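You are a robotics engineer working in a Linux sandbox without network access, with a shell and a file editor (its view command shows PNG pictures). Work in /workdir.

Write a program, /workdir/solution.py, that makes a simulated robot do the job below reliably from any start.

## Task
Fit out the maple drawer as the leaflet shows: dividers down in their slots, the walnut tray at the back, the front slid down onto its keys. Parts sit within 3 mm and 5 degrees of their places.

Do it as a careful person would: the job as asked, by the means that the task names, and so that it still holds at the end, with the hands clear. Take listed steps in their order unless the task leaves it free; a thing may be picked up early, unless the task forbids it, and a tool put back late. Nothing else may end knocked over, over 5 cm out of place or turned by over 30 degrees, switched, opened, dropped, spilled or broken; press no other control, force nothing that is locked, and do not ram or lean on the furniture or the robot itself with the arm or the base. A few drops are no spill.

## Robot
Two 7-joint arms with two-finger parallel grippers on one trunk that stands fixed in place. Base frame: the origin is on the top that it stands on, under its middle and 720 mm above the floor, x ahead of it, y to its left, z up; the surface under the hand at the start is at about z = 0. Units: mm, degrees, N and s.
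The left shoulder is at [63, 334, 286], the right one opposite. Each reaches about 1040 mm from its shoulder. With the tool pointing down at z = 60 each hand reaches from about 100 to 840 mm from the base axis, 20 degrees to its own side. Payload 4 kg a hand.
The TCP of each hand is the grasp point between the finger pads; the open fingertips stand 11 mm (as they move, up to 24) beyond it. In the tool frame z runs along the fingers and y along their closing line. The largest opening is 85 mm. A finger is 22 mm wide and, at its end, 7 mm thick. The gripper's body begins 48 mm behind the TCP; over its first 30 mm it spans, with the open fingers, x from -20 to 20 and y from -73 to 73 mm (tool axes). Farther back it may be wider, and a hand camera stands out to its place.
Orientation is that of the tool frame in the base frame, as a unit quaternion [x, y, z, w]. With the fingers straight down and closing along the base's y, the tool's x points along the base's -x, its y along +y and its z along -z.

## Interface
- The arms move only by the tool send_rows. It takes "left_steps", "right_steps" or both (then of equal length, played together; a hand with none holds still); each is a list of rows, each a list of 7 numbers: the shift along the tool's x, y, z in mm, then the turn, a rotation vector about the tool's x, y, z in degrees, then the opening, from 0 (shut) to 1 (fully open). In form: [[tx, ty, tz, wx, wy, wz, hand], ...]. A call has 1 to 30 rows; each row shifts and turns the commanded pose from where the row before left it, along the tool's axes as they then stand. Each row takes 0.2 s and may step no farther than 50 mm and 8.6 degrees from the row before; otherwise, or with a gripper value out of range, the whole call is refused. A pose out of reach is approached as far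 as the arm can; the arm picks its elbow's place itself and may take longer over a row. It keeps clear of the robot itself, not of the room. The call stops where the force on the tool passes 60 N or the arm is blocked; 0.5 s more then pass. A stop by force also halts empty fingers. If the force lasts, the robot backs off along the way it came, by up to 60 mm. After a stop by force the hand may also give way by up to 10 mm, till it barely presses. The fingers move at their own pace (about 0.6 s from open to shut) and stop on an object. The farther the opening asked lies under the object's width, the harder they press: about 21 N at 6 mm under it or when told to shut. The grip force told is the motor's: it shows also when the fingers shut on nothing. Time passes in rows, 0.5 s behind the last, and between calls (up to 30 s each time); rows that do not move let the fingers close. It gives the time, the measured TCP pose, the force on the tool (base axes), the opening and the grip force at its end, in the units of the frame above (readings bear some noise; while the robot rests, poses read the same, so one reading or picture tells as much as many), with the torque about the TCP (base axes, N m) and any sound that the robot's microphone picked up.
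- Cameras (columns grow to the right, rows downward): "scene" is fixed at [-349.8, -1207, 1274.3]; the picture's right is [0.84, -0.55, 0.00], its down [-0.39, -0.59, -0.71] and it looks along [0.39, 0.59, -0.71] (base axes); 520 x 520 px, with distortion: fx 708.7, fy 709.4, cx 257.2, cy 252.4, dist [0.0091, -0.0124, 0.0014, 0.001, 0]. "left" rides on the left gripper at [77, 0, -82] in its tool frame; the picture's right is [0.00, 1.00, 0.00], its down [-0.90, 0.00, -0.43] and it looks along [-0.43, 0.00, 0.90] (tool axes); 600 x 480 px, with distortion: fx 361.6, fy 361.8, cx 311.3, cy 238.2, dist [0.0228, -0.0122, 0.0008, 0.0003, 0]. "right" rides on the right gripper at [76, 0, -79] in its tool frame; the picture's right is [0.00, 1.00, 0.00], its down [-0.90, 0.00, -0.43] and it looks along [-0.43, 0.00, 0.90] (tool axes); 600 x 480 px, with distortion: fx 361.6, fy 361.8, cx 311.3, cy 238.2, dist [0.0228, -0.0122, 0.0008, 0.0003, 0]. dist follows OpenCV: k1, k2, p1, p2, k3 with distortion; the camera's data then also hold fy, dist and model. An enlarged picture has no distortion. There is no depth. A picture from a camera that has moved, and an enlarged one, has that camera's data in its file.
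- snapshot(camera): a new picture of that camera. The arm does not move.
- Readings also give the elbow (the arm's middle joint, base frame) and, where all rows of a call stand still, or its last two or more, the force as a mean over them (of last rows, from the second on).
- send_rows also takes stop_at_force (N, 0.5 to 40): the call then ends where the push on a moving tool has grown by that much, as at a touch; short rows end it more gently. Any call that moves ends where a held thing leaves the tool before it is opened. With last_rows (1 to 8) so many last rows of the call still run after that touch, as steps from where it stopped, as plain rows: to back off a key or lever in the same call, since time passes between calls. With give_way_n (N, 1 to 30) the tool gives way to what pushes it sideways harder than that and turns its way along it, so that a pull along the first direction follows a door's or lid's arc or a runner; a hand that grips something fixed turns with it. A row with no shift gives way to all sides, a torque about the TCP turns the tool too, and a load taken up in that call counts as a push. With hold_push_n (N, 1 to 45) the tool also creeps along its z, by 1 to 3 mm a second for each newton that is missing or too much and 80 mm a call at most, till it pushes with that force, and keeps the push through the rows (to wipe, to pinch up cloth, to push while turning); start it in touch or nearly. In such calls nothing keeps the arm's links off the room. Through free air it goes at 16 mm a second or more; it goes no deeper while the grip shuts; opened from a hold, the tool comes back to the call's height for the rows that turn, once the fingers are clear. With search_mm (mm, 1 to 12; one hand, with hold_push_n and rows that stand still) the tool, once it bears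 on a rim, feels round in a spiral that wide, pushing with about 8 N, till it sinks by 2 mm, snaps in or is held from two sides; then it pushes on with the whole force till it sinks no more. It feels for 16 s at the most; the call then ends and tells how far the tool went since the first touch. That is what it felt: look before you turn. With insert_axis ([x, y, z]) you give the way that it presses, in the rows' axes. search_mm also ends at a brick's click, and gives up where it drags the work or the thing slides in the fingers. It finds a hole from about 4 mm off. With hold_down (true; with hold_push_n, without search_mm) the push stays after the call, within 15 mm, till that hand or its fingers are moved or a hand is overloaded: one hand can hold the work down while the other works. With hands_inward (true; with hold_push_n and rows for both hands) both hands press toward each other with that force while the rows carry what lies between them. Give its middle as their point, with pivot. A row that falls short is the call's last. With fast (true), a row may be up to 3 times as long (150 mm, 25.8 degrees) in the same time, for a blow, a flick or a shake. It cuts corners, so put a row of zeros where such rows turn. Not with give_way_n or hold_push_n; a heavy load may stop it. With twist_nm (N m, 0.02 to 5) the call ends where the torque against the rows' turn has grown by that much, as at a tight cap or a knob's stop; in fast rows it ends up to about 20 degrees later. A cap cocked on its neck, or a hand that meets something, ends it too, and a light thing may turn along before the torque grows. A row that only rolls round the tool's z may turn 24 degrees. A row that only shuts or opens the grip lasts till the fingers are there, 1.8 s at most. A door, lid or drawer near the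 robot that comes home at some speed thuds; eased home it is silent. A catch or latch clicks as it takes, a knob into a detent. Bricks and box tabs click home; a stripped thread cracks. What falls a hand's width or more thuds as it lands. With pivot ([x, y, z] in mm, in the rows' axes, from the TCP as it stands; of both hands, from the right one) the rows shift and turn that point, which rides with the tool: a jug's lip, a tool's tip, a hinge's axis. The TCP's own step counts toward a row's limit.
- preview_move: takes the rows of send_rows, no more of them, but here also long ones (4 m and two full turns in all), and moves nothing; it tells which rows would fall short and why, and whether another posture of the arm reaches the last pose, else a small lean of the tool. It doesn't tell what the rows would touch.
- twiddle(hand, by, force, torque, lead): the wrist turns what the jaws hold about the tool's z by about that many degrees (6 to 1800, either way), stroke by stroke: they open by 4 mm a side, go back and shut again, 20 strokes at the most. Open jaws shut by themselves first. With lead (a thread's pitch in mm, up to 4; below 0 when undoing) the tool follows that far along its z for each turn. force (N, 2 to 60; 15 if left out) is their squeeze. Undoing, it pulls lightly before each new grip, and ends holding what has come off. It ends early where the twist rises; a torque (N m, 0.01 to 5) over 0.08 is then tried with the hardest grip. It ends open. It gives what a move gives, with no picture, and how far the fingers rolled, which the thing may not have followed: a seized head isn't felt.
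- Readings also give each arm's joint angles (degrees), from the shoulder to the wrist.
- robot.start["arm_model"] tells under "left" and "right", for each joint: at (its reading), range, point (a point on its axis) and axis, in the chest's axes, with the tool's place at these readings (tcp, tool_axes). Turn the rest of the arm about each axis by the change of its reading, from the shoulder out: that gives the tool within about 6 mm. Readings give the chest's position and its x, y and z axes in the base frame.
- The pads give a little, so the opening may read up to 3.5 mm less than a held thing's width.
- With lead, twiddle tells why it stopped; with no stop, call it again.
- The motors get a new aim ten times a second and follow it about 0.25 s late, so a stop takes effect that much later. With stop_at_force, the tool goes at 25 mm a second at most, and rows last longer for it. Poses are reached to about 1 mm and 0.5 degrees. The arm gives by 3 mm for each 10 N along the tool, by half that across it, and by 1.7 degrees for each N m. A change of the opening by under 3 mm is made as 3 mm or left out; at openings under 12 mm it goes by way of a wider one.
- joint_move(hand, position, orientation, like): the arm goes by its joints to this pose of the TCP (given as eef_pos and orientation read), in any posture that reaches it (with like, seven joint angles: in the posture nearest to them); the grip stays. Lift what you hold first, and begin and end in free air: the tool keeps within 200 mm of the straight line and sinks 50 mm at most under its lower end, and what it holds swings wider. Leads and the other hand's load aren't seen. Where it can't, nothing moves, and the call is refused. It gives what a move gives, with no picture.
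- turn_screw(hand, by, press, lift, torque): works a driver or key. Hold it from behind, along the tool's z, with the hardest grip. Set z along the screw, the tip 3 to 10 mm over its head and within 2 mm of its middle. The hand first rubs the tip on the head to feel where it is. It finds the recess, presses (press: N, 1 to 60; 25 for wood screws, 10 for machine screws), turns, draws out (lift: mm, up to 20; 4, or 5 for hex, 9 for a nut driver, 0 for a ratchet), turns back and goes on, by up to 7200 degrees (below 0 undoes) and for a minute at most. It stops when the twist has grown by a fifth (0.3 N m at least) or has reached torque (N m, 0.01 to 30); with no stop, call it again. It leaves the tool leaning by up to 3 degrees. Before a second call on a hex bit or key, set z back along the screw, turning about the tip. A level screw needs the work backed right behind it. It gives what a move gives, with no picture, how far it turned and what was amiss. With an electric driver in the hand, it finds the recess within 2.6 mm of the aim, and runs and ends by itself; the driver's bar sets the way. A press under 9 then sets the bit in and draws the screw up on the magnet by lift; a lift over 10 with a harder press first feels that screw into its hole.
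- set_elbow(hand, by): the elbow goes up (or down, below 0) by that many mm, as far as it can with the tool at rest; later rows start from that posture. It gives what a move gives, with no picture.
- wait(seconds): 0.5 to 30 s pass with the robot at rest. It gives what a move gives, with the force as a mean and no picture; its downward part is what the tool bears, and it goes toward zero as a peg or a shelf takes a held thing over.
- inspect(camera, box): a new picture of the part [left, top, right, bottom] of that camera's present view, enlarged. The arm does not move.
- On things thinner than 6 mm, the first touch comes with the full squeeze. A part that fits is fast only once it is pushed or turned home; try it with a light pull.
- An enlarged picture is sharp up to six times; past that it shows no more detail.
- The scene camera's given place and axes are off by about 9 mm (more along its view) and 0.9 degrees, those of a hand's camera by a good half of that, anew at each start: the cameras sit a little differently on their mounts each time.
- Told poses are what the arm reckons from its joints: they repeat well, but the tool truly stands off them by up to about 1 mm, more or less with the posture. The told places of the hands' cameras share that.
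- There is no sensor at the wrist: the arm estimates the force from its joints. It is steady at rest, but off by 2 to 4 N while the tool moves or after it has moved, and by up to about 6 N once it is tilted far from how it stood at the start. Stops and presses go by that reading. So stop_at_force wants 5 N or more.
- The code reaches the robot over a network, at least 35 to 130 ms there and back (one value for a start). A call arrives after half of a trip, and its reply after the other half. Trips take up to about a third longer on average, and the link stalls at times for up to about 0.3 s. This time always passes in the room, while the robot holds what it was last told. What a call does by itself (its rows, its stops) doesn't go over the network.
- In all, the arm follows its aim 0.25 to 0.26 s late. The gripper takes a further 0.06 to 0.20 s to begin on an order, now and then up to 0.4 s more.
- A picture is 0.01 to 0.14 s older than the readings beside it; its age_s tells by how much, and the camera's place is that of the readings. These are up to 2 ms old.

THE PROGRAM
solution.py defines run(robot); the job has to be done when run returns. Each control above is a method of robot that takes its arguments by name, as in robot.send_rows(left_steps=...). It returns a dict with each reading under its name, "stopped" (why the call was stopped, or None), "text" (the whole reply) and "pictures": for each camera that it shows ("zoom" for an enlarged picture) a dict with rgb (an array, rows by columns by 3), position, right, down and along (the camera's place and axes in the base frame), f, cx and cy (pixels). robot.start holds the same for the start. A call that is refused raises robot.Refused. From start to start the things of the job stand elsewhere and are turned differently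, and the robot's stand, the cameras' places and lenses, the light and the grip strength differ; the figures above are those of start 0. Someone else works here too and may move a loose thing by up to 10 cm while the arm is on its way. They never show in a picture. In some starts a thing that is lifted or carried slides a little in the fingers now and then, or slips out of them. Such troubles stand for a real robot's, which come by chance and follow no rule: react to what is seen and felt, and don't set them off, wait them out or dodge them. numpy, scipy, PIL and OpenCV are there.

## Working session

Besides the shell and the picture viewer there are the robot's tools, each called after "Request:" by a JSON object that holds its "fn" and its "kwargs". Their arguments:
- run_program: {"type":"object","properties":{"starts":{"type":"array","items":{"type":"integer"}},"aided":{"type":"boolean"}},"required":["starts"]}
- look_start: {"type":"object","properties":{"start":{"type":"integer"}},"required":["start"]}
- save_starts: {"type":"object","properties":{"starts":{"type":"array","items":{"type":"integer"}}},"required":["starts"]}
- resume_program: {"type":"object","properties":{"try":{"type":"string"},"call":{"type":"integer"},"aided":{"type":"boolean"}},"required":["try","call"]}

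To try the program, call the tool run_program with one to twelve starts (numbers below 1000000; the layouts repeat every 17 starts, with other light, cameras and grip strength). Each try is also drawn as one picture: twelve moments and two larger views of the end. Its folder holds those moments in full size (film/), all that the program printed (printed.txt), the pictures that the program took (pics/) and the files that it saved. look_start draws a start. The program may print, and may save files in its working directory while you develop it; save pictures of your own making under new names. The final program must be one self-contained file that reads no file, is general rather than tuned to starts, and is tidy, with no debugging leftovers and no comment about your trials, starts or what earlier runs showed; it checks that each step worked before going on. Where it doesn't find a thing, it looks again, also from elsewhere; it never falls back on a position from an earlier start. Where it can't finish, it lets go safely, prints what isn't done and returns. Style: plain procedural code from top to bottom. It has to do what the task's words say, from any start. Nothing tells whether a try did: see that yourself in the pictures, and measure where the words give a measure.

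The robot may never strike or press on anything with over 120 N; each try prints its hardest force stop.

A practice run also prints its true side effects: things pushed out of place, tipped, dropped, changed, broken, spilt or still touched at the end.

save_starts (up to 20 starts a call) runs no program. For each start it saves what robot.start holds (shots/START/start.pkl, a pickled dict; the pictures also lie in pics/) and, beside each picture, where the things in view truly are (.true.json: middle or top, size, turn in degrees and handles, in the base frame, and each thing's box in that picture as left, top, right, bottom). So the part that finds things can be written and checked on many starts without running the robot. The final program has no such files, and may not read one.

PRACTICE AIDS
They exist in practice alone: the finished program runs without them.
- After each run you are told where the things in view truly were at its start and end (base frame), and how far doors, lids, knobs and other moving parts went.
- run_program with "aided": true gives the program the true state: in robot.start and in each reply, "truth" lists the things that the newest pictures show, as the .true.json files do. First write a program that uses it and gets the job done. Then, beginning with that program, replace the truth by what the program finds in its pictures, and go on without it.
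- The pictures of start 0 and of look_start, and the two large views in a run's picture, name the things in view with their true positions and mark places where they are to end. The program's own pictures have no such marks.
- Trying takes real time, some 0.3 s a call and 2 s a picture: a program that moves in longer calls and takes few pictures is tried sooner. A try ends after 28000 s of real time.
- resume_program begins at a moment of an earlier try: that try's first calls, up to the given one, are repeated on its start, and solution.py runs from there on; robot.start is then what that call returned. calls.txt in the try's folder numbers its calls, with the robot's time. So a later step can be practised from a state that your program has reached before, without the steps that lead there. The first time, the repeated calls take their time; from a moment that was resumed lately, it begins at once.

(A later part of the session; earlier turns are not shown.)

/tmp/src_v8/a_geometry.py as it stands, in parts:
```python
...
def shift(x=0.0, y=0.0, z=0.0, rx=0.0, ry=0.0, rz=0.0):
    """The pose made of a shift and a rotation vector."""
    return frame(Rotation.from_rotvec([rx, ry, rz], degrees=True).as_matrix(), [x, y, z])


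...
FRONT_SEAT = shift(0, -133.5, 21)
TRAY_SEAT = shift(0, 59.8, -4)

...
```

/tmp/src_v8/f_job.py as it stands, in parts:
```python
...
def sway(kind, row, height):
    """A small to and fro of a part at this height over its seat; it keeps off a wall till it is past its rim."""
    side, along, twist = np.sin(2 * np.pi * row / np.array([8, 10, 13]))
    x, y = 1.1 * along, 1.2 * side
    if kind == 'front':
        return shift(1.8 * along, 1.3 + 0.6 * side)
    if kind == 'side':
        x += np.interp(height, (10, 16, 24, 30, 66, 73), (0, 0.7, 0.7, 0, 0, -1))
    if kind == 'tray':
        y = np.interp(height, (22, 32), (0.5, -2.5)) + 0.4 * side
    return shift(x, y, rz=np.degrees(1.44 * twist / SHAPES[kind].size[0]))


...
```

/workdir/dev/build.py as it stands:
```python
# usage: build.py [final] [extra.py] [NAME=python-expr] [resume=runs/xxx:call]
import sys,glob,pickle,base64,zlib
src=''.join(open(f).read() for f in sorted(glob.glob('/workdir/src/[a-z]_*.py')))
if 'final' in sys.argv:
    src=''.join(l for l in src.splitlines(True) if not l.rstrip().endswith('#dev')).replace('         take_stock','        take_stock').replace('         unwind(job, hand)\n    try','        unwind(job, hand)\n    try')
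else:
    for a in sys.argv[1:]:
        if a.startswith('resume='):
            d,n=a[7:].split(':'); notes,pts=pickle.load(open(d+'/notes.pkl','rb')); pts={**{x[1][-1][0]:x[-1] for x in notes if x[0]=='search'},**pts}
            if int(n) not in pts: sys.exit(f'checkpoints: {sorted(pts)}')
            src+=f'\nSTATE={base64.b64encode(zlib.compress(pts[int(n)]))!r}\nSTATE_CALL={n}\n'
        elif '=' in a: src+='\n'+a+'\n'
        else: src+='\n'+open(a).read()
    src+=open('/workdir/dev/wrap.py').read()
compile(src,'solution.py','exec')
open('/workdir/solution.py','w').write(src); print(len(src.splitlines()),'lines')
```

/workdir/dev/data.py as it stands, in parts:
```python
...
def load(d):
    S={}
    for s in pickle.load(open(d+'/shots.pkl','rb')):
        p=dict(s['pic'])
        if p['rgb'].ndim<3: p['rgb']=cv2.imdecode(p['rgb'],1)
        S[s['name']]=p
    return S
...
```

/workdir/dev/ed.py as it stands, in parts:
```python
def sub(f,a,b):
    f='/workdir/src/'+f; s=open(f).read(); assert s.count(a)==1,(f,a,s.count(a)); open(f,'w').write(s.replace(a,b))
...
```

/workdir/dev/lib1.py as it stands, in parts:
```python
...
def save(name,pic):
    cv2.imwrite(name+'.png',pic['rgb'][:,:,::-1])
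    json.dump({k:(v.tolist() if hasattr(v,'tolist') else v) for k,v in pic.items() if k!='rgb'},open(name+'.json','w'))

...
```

View /tmp/m35.png

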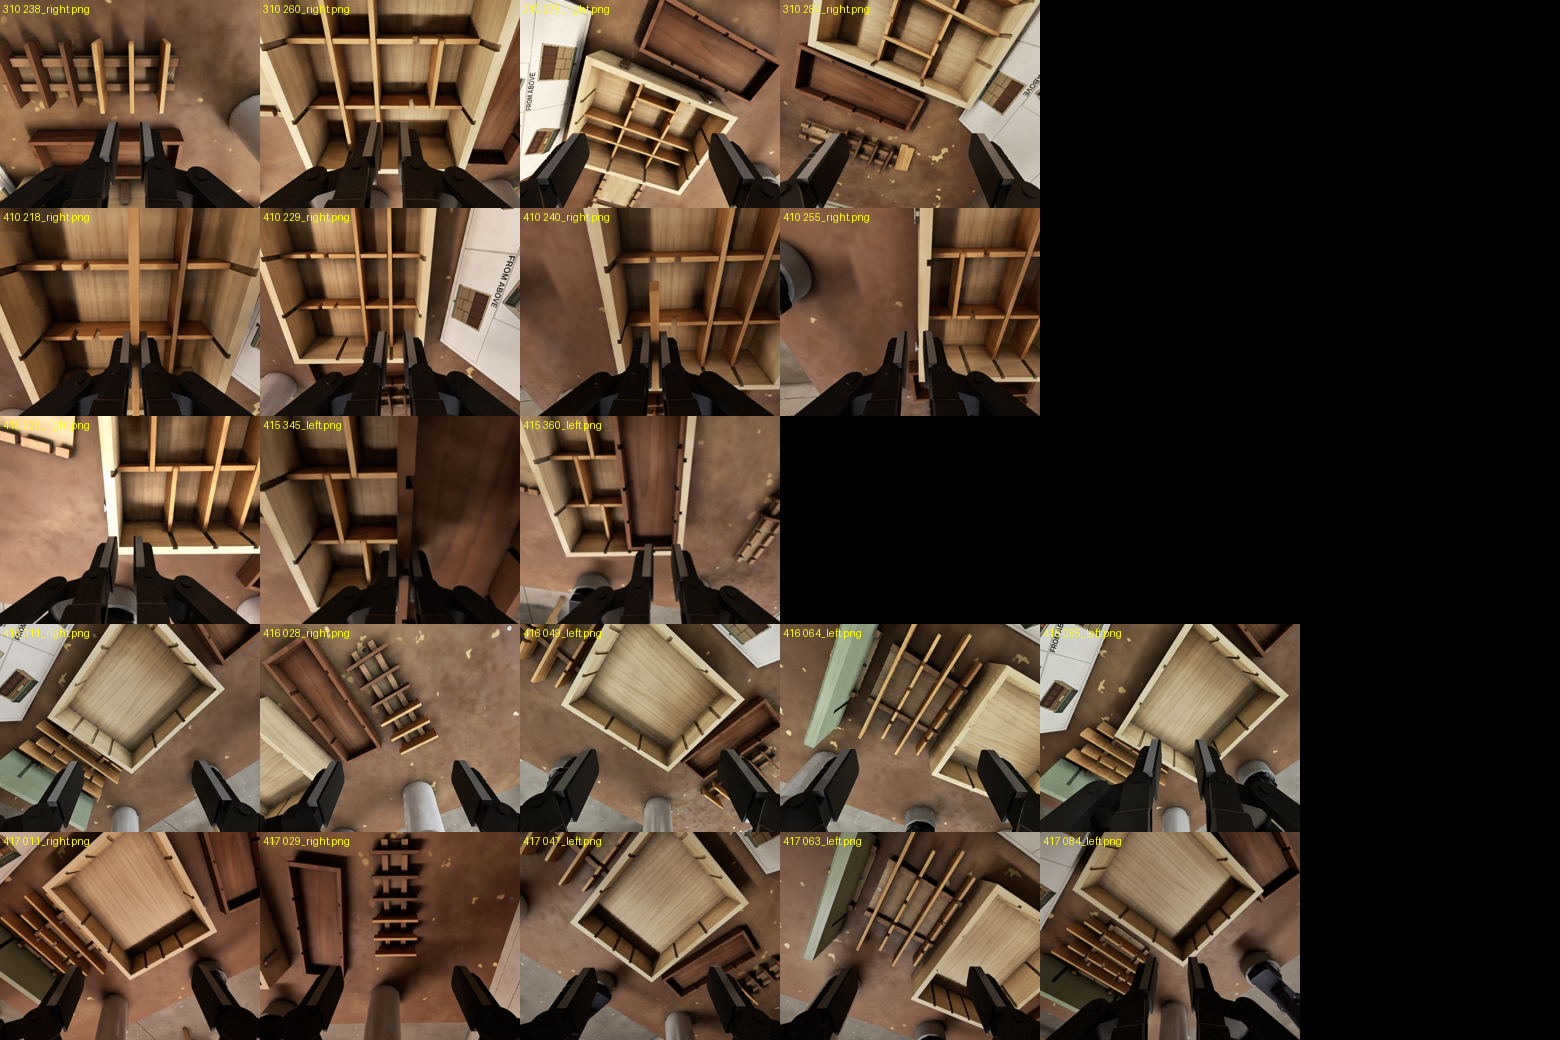

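```bash
cd /workdir; cat > /tmp/chk.py <<'E'
import numpy as np, sys
from scipy.optimize import least_squares
def check(k,s):
    a=np.array([r.split() for r in s.split(';')],float)
    def loc(g):
        t=np.radians(a[0,3]+g[2]); R=np.array([[np.cos(t),np.sin(t)],[-np.sin(t),np.cos(t)]])
        return (a[:,:2]-a[0,:2]-g[:2])@R.T-[0,3]
    idx=[0,1,2,3,4,5,6,11]; w=np.array([(0,-3),(46,0),(46,0),(0,12),(92.3,-40),(92.3,-40),(0,-70),(0,-145.6)])
    def res(g):
        p=loc(g)[idx]; return np.r_[(p-w*np.c_[np.sign(p[:,0]),np.ones(8)]).ravel(),g[2],g[:2]]
    r=least_squares(res,np.zeros(3)); p=loc(r.x)
    sl=p[8:11]-np.c_[np.round(p[8:11,0]/65.8)*65.8,[59.8]*3]; tr=p[7]-[0,59.8]
    print(k,'fit',r.x.round(1),'others max %.1f'%np.abs(r.fun[:16]).max(),'tray',tr.round(1),'slats mean',sl.mean(0).round(1),'worst %.1f'%max(np.linalg.norm(sl,axis=1).max(),np.linalg.norm(tr)),'z',a[:,2].astype(int).tolist()==[43,28,28,28,28,28,28,65,67,67,67,53])
for l in open(sys.argv[1]):
    if l.strip(): check(*l.strip().split(':'))
E
cat > /tmp/r35.txt <<'E'
310:383 -43 43 2;337 -43 28 92;429 -39 28 92;383 -29 28 -178;478 -76 28 2;292 -84 28 -178;386 -110 28 3;382 18 65 2;316 17 67 -88;381 19 67 -88;448 21 67 -88;389 -186 53 2
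408:384 -165 43 172;429 -174 28 -98;338 -161 28 -98;382 -180 28 172;481 -142 28 -8;298 -115 28 172;394 -98 28 172;376 -227 65 172;311 -217 67 -98;376 -227 67 -98;442 -236 67 -98;404 -24 53 172
409:377 -153 43 -87;378 -107 28 3;382 -199 28 3;392 -152 28 -87;336 -62 28 93;344 -247 28 -87;310 -156 28 -87;441 -151 65 -87;444 -217 67 -177;441 -152 67 -177;438 -86 67 -177;235 -159 53 -87
410:344 -48 43 -95;351 -2 28 -5;343 -94 28 -5;359 -49 28 -95;316 47 28 85;300 -137 28 -95;277 -42 28 85;407 -54 65 -95;402 -119 67 175;408 -53 67 175;413 12 67 175;202 -36 53 -95
411:393 -49 43 -94;400 -4 28 -4;393 -95 28 -4;408 -51 28 -94;363 46 28 86;349 -139 28 -95;326 -44 28 85;455 -55 65 -95;451 -120 67 175;456 -55 67 175;461 11 67 176;250 -39 53 -94
412:383 -44 43 2;337 -44 28 92;429 -40 28 92;383 -29 28 -178;477 -77 28 3;292 -86 28 -178;386 -111 28 2;382 17 65 2;315 14 67 -88;381 17 67 -88;448 20 67 -88;390 -187 53 2
413:273 -52 43 179;319 -56 28 -91;227 -55 28 -91;273 -67 28 179;366 -16 28 0;181 -15 28 179;273 15 28 -1;274 -114 65 179;208 -113 67 -90;274 -115 67 -91;340 -114 67 -91;274 90 53 179
414:376 -82 43 -175;422 -81 28 -85;331 -90 28 -85;378 -97 28 -174;464 -36 28 5;281 -55 28 -175;370 -15 28 -174;382 -144 65 5;316 -149 67 -85;381 -144 67 -85;447 -138 67 -85;362 60 53 -175
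415:372 -39 43 -165;417 -30 28 -75;328 -54 28 -75;376 -54 28 -165;451 20 28 15;272 -28 28 -165;354 25 28 15;389 -99 65 -165;325 -116 67 -75;389 -99 67 -75;453 -82 67 -75;334 98 53 -165
416:309 -43 43 -86;309 3 28 4;316 -89 28 4;325 -42 28 -86;266 47 28 95;279 -138 28 -86;243 -48 28 94;372 -40 65 -86;377 -106 67 -176;373 -39 67 -176;368 26 67 -176;167 -54 53 -86
417:365 1 43 1;319 3 28 91;411 5 28 91;365 16 28 1;458 -33 28 1;273 -39 28 -179;367 -66 28 2;365 63 65 1;299 62 67 -88;365 64 67 -88;431 65 67 -89;369 -142 53 1
418:360 -57 43 -88;361 -11 28 2;365 -103 28 2;375 -57 28 -88;319 34 28 93;327 -151 28 -87;293 -60 28 92;422 -56 65 -88;426 -121 67 -178;423 -55 67 -178;420 11 67 -178;217 -64 53 -88
E
python3 /tmp/chk.py /tmp/r35.txt; ls start0 start0/pics; grep -il -e goal -e 'to end' -r start0 shots/0 2>/dev/null | head
```

```text
310 fit [ 0.2 -0.4  0.4] others max 1.0 tray [ 1.3 -1.4] slats mean [ 1.  -0.4] worst 2.0 z True
408 fit [ 0.   0.1 -0.2] others max 0.6 tray [-0.9 -0.2] slats mean [-1.2 -0.5] worst 1.9 z True
409 fit [ 0.   0.1 -0.5] others max 0.4 tray [0.9 1.2] slats mean [1.5 1.2] worst 2.2 z True
410 fit [0.2 0.1 0.1] others max 0.8 tray [0.7 0.3] slats mean [-0.   0.9] worst 1.3 z True
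411 fit [-0.  -0.3 -0.3] others max 0.8 tray [ 1.1 -0.5] slats mean [0.7 0.4] worst 1.2 z True
412 fit [ 0.1 -0.4  0.6] others max 0.7 tray [ 1.7 -1.4] slats mean [ 1.1 -1.4] worst 2.5 z True
413 fit [ 0.  -0.3  0.6] others max 0.5 tray [-1.4 -1.1] slats mean [-1.4 -1.1] worst 2.3 z True
414 fit [ 0.2 -0.1  0.7] others max 0.5 tray [ 0.4 -0.7] slats mean [ 1.  -1.1] worst 2.4 z True
415 fit [-0.3 -0.4  0.2] others max 0.9 tray [-1.1 -0.7] slats mean [-1.1 -0.7] worst 1.5 z True
416 fit [ 0.4 -0.1  0.2] others max 0.7 tray [ 1.5 -0.2] slats mean [1.2 0.5] worst 1.9 z True
417 fit [-0.  -0.1  0.6] others max 0.7 tray [ 1.7 -0.8] slats mean [ 1.8 -0.1] worst 2.1 z True
418 fit [-0.1 -0.2  0.5] others max 0.6 tray [ 1.6 -0.7] slats mean [0.6 0.3] worst 1.7 z True
start0:
pics

start0/pics:
000_left.json
000_left.png
000_right.json
000_right.png
000_scene.json
000_scene.png
```

View /workdir/start0/pics/000_scene.png

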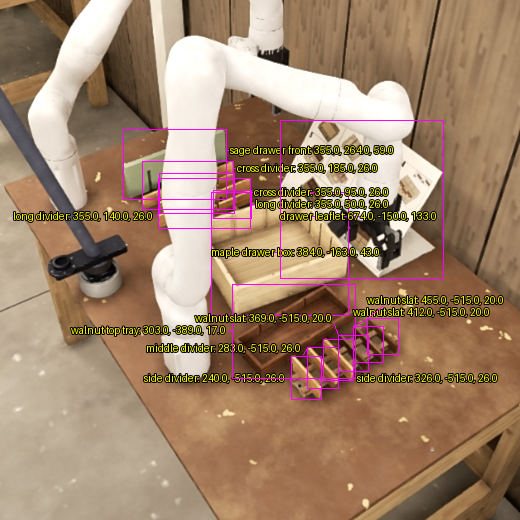

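```bash
cd /workdir; ls; ls shots | head -30; ls shots/0 shots/0/pics 2>/dev/null; python3 -c "
import json,glob
f=sorted(glob.glob('shots/*/pics/*scene.true.json'))[0]; d=json.load(open(f)); print(f); print(json.dumps(d)[:3000])"; grep -n "59\.8" -r dev/lib*.py dev/fit0.py dev/data.py | head
```

```text
dev
pics
runs
shots
solution.py
src
start0
0
1
10
11
12
13
14
15
16
2
3
4
5
6
7
8
9
shots/0:
pics
start.pkl

shots/0/pics:
000_left.json
000_left.png
000_left.true.json
000_right.json
000_right.png
000_right.true.json
000_scene.json
000_scene.png
000_scene.true.json
shots/0/pics/000_scene.true.json
{"time_s": 0.0, "things": [{"name": "maple drawer box", "centre": [384.0, -163.0, 43.0], "size": [300.0, 256.0, 85.0], "yaw": 172.0, "tilt": 0, "foot_top_z": [0.0, 85.0], "box": [211, 192, 348, 315]}, {"name": "long divider", "centre": [355.0, 50.0, 26.0], "size": [233.0, 6.0, 40.0], "yaw": 0.0, "tilt": 0, "foot_top_z": [6.0, 46.0], "box": [213, 190, 251, 218]}, {"name": "long divider", "centre": [355.0, 140.0, 26.0], "size": [233.0, 6.0, 40.0], "yaw": 0.0, "tilt": 0, "foot_top_z": [6.0, 46.0], "box": [159, 173, 234, 213]}, {"name": "cross divider", "centre": [355.0, 95.0, 26.0], "size": [283.0, 6.0, 40.0], "yaw": 0.0, "tilt": 0, "foot_top_z": [6.0, 46.0], "box": [158, 178, 250, 228]}, {"name": "cross divider", "centre": [355.0, 185.0, 26.0], "size": [283.0, 6.0, 40.0], "yaw": 0.0, "tilt": 0, "foot_top_z": [6.0, 46.0], "box": [142, 161, 233, 209]}, {"name": "side divider", "centre": [240.0, -515.0, 26.0], "size": [98.0, 6.0, 40.0], "yaw": -90.0, "tilt": 0, "foot_top_z": [6.0, 46.0], "box": [291, 356, 321, 399]}, {"name": "side divider", "centre": [326.0, -515.0, 26.0], "size": [98.0, 6.0, 40.0], "yaw": -90.0, "tilt": 0, "foot_top_z": [6.0, 46.0], "box": [323, 339, 353, 380]},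 {"name": "middle divider", "centre": [283.0, -515.0, 26.0], "size": [98.0, 6.0, 40.0], "yaw": -90.0, "tilt": 0, "foot_top_z": [6.0, 46.0], "box": [307, 347, 338, 388]}, {"name": "walnut top tray", "centre": [303.0, -389.0, 17.0], "size": [273.0, 104.0, 33.0], "yaw": 4.0, "tilt": 0, "foot_top_z": [0.0, 33.0], "box": [232, 284, 355, 378]}, {"name": "walnut slat", "centre": [369.0, -515.0, 20.0], "size": [95.0, 6.0, 28.0], "yaw": -90.0, "tilt": 0, "foot_top_z": [6.0, 34.0], "box": [338, 335, 368, 371]}, {"name": "walnut slat", "centre": [412.0, -515.0, 20.0], "size": [95.0, 6.0, 28.0], "yaw": -90.0, "tilt": 0, "foot_top_z": [6.0, 34.0], "box": [353, 326, 383, 362]}, {"name": "walnut slat", "centre": [455.0, -515.0, 20.0], "size": [95.0, 6.0, 28.0], "yaw": -90.0, "tilt": 0, "foot_top_z": [6.0, 34.0], "box": [367, 318, 398, 354]}, {"name": "sage drawer front", "centre": [355.0, 264.0, 59.0], "size": [310.0, 40.0, 105.0], "yaw": -180.0, "tilt": 0, "foot_top_z": [6.0, 111.0], "box": [123, 129, 226, 199]}, {"name": "drawer leaflet", "centre": [674.0, -150.0, 133.0], "size": [420.0, 193.0, 265.0], "yaw": -90.0, "tilt": 0, "foot_top_z": [0.0, 265.0], "box": [280, 120, 443, 278]}]}
```

```bash
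cd /workdir; ls pics | head -30
```

```text
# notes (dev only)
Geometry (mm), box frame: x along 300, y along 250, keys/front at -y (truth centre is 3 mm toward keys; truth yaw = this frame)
box 300x250x85 wall 12 floor 8; slots 7 wide 4 deep, no lead-in; long slots x=+-46; side slots y=-40 (CORRECTED) (side div), 12, 64 (cross)
```

```bash
cd /workdir; ls -d runs/0{2,3}*/ | sed 's/_start.*//' | uniq -c | tr '\n' ' '; echo; python3 - <<'E'
import pickle,glob,numpy as np,sys,types,re
np.set_printoptions(precision=1,suppress=True)
for d in sorted(glob.glob('runs/02[0-9]_*')+glob.glob('runs/03[01]_*')):
    try: notes,pts=pickle.load(open(d+'/notes.pkl','rb'))
    except Exception as e: continue
    out=[]
    for n in sorted(pts):
        job=pickle.loads(pts[n]); t=[t for t in job.things if t.kind=='tray']
        if t and t[0].seated: out.append(t[0].pose[:2,3].round(1).tolist())
    if len(out)>=3: print(d[5:],out, 'drags',open(d+'/log.txt').read().count('room tray'))
E
```

```text
      3 runs/020       6 runs/021       4 runs/022       6 runs/023      12 runs/024       1 runs/025       1 runs/026       6 runs/027       1 runs/028       1 runs/029       1 runs/030       8 runs/031      12 runs/032       6 runs/033       6 runs/034      12 runs/035 
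021_start13 [[0.0, 59.8], [-0.5, 58.3], [-1.2, 60.1], [-1.2, 60.6]] drags 1
021_start7 [[0.0, 59.8], [-0.7, 59.5], [-1.0, 58.9], [-0.3, 59.0]] drags 0
022_start1 [[0.0, 59.8], [-0.6, 59.6], [-1.0, 59.5], [0.1, 60.3]] drags 1
022_start12 [[0.0, 59.8], [-0.1, 60.0], [-0.7, 59.3], [-1.4, 60.1]] drags 0
022_start5 [[0.0, 59.8], [-0.2, 59.2], [-0.3, 59.7], [-0.2, 60.4]] drags 0
023_start11 [[0.0, 59.8], [-0.9, 59.7], [-1.0, 59.5], [-1.2, 59.9]] drags 0
023_start14 [[0.0, 59.8], [-1.1, 59.7], [-1.5, 59.8], [-1.3, 59.6]] drags 0
023_start3 [[0.0, 59.8], [-1.2, 59.7], [-1.3, 59.5], [-1.5, 60.4]] drags 0
023_start4 [[0.0, 59.8], [1.1, 59.5], [1.0, 59.0], [0.6, 58.8]] drags 0
023_start6 [[0.0, 59.8], [-0.7, 60.6], [-1.0, 60.9], [0.0, 61.0]] drags 0
023_start9 [[0.0, 59.8], [-0.1, 60.1], [-0.8, 60.5], [-0.4, 60.3]] drags 0
027_start10 [[0.0, 59.8], [-0.6, 60.7], [-0.2, 60.3]] drags 0
027_start13 [[0.0, 59.8], [-0.4, 59.2], [-1.3, 59.1], [-1.3, 58.7]] drags 0
027_start16 [[0.0, 59.8], [0.7, 61.1], [0.8, 60.4], [0.5, 60.2]] drags 0
027_start213 [[0.0, 59.8], [0.2, 59.6], [0.0, 58.4], [-0.5, 59.5]] drags 0
027_start8 [[0.0, 59.8], [-0.9, 59.8], [-0.5, 60.1], [-0.2, 60.0]] drags 0
030_start15 [[0.0, 59.8], [-1.2, 60.5], [-1.1, 59.9], [0.2, 60.7]] drags 0
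031_start0 [[0.0, 59.8], [-0.4, 60.3], [-0.9, 60.5], [-0.8, 60.6]] drags 0
031_start10 [[0.0, 59.8], [1.6, 60.7], [1.4, 61.0], [1.6, 60.9]] drags 0
031_start12 [[0.0, 59.8], [1.1, 61.2], [1.4, 60.4], [1.5, 60.7]] drags 0
031_start14 [[0.0, 59.8], [-0.2, 60.6], [0.3, 60.1], [0.6, 60.6]] drags 0
031_start15 [[0.0, 59.8], [-1.2, 61.1], [-1.3, 60.6], [-1.2, 60.4]] drags 0
031_start4 [[0.0, 59.8], [0.3, 58.4], [0.3, 58.8], [-0.0, 58.9]] drags 1
031_start6 [[0.0, 59.8], [-1.1, 60.4], [-1.3, 61.0], [-1.3, 61.0]] drags 0
031_start9 [[0.0, 59.8], [0.2, 59.2], [0.5, 58.5], [0.6, 58.5]] drags 1
```

```bash
cd /workdir; cat > dev/odd.py <<'E'
# list the searches (four pictures in a row, then a long think) of final-build runs, and draw one row of pictures for each
import sys,glob,re,os
from PIL import Image, ImageDraw
rows=[]
for d in sys.argv[1:]:
    L=[l.split() for l in open(d+'/calls.txt')]; s=''.join({'send_rows':'r','snapshot':'S','inspect':'I','joint_move':'j'}.get(l[-1],'?') for l in L)
    pics=sorted(f for f in glob.glob(d+'/pics/*.png') if not os.path.basename(f).startswith('000'))
    shots=[k for k,c in enumerate(s) if c in 'SI']; assert len(shots)==len(pics),(len(shots),len(pics))
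    first=s.index('I')
    hits=[j for j,k in enumerate(shots) if k>first and j>=3 and all(s[shots[j-i]]=='S' for i in range(4)) and k-shots[j-3]<=9 and float(L[k+1][1])-float(L[k][1])>14]
    print(d[5:],'calls',len(s),'watches',s.count('I')//2,'searches',[shots[j] for j in hits])
    last=-99
    for j in hits:
        if j-last>9: rows.append([pics[i] for i in (j-4,j-3,j-2,j-1,j,min(j+1,len(pics)-1))])
        last=j
W,H=260,208
if rows:
    im=Image.new('RGB',(W*6,H*len(rows)))
    for r,sel in enumerate(rows):
        for k,f in enumerate(sel):
            t=Image.open(f).convert('RGB').resize((W,H)); ImageDraw.Draw(t).text((3,3),f.split('/')[1][-3:]+' '+os.path.basename(f),fill=(255,255,0)); im.paste(t,(k*W,r*H))
    im.save('/tmp/odd.png')
E
python3 dev/odd.py runs/035_*
```

```text
035_start310 calls 475 watches 13 searches [245, 254, 270]
035_start408 calls 421 watches 12 searches []
035_start409 calls 393 watches 12 searches []
035_start410 calls 429 watches 12 searches [235]
035_start411 calls 403 watches 12 searches []
035_start412 calls 387 watches 12 searches []
035_start413 calls 380 watches 12 searches []
035_start414 calls 422 watches 13 searches []
035_start415 calls 462 watches 12 searches [336]
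035_start416 calls 421 watches 15 searches []
035_start417 calls 415 watches 12 searches []
035_start418 calls 404 watches 12 searches []
```

View /tmp/odd.png

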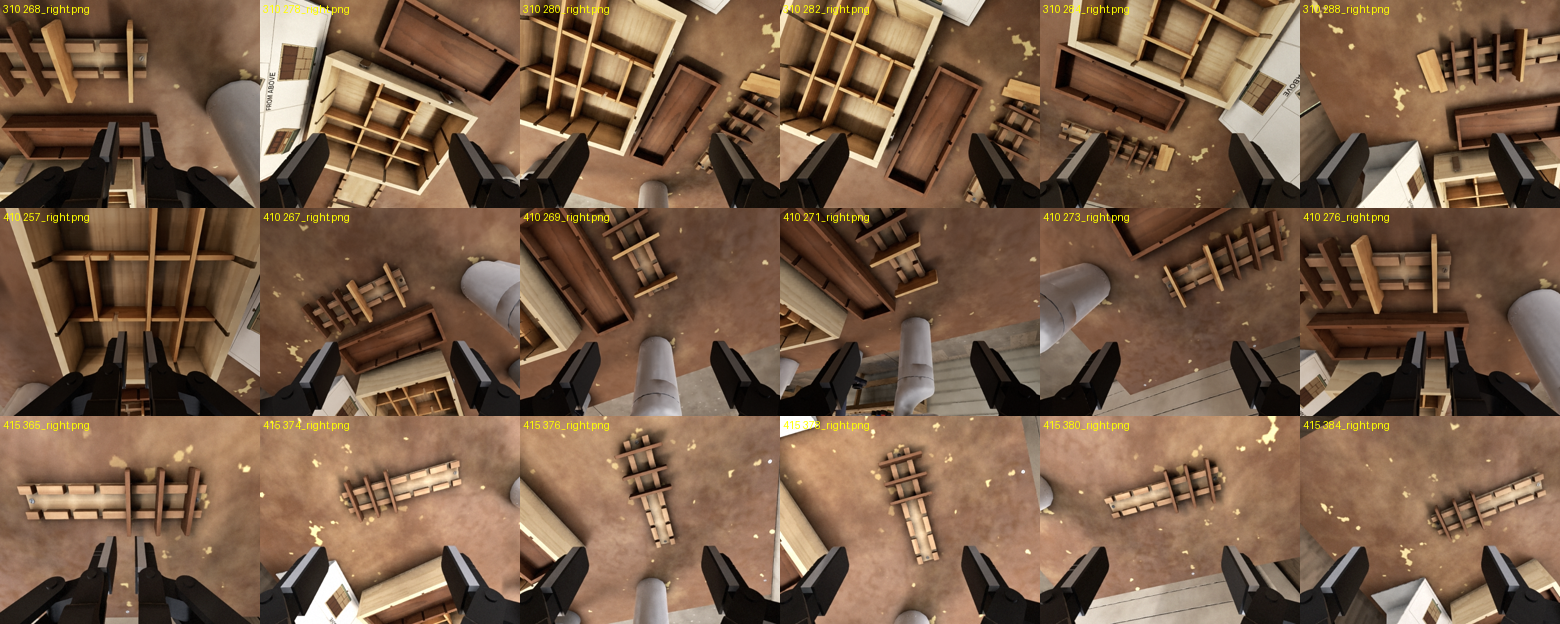

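```bash
cd /workdir; sed -n 219,245p runs/035_start410/calls.txt | tr '\n' ';'; echo; sed -n 320,362p runs/035_start415/calls.txt | tr '\n' ';'
```

```text
219 578.2 s snapshot;220 579.8 s send_rows;221 579.9 s snapshot;222 587.8 s send_rows;223 595.8 s send_rows;224 596.8 s send_rows;225 604.1 s send_rows;226 605.3 s send_rows;227 608.6 s joint_move;228 609.8 s send_rows;229 613.3 s send_rows;230 613.4 s snapshot;231 617.8 s send_rows;232 617.9 s snapshot;233 620.6 s send_rows;234 620.7 s snapshot;235 625.1 s send_rows;236 625.2 s snapshot;237 642.0 s send_rows;238 642.1 s snapshot;239 643.2 s send_rows;240 646.6 s send_rows;241 647.8 s send_rows;242 649.5 s send_rows;243 656.2 s send_rows;244 657.1 s send_rows;245 657.1 s snapshot;
320 806.1 s send_rows;321 808.4 s send_rows;322 808.5 s snapshot;323 809.5 s send_rows;324 813.0 s send_rows;325 814.2 s send_rows;326 815.9 s send_rows;327 817.1 s send_rows;328 818.4 s send_rows;329 824.9 s send_rows;330 826.3 s send_rows;331 826.3 s snapshot;332 830.5 s send_rows;333 830.6 s snapshot;334 833.0 s send_rows;335 833.0 s snapshot;336 837.5 s send_rows;337 837.5 s snapshot;338 852.1 s send_rows;339 853.1 s send_rows;340 853.1 s snapshot;341 857.3 s send_rows;342 857.4 s snapshot;343 860.2 s send_rows;344 860.2 s snapshot;345 864.7 s send_rows;346 864.7 s snapshot;347 878.2 s send_rows;348 878.3 s snapshot;349 882.5 s send_rows;350 882.6 s snapshot;351 885.0 s send_rows;352 885.2 s snapshot;353 889.6 s send_rows;354 889.7 s snapshot;355 901.1 s send_rows;356 901.1 s snapshot;357 902.2 s send_rows;358 905.5 s send_rows;359 906.9 s send_rows;360 908.6 s send_rows;361 913.0 s send_rows;362 913.1 s snapshot;
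```

```bash
cd /workdir; python3 - <<'E'
exec(open('dev/ed.py').read())
sub('a_geometry.py','TRAY_SEAT = shift(0, 59.8, -4)','TRAY_SEAT = shift(0, 60.3, -4)')
sub('f_job.py','(22, 32), (0.5, -2.5))','(22, 32), (0, -3))')
E
python3 dev/build.py final; cp solution.py dev/final_v9.py; diff dev/final_v8.py solution.py; md5sum solution.py
```

```text
1609 lines
161c161
< TRAY_SEAT = shift(0, 59.8, -4)
---
> TRAY_SEAT = shift(0, 60.3, -4)
1422c1422
<         y = np.interp(height, (22, 32), (0.5, -2.5)) + 0.4 * side
---
>         y = np.interp(height, (22, 32), (0, -3)) + 0.4 * side
c4ae84e40b833b905ace516db6b2f5e4  solution.py
```

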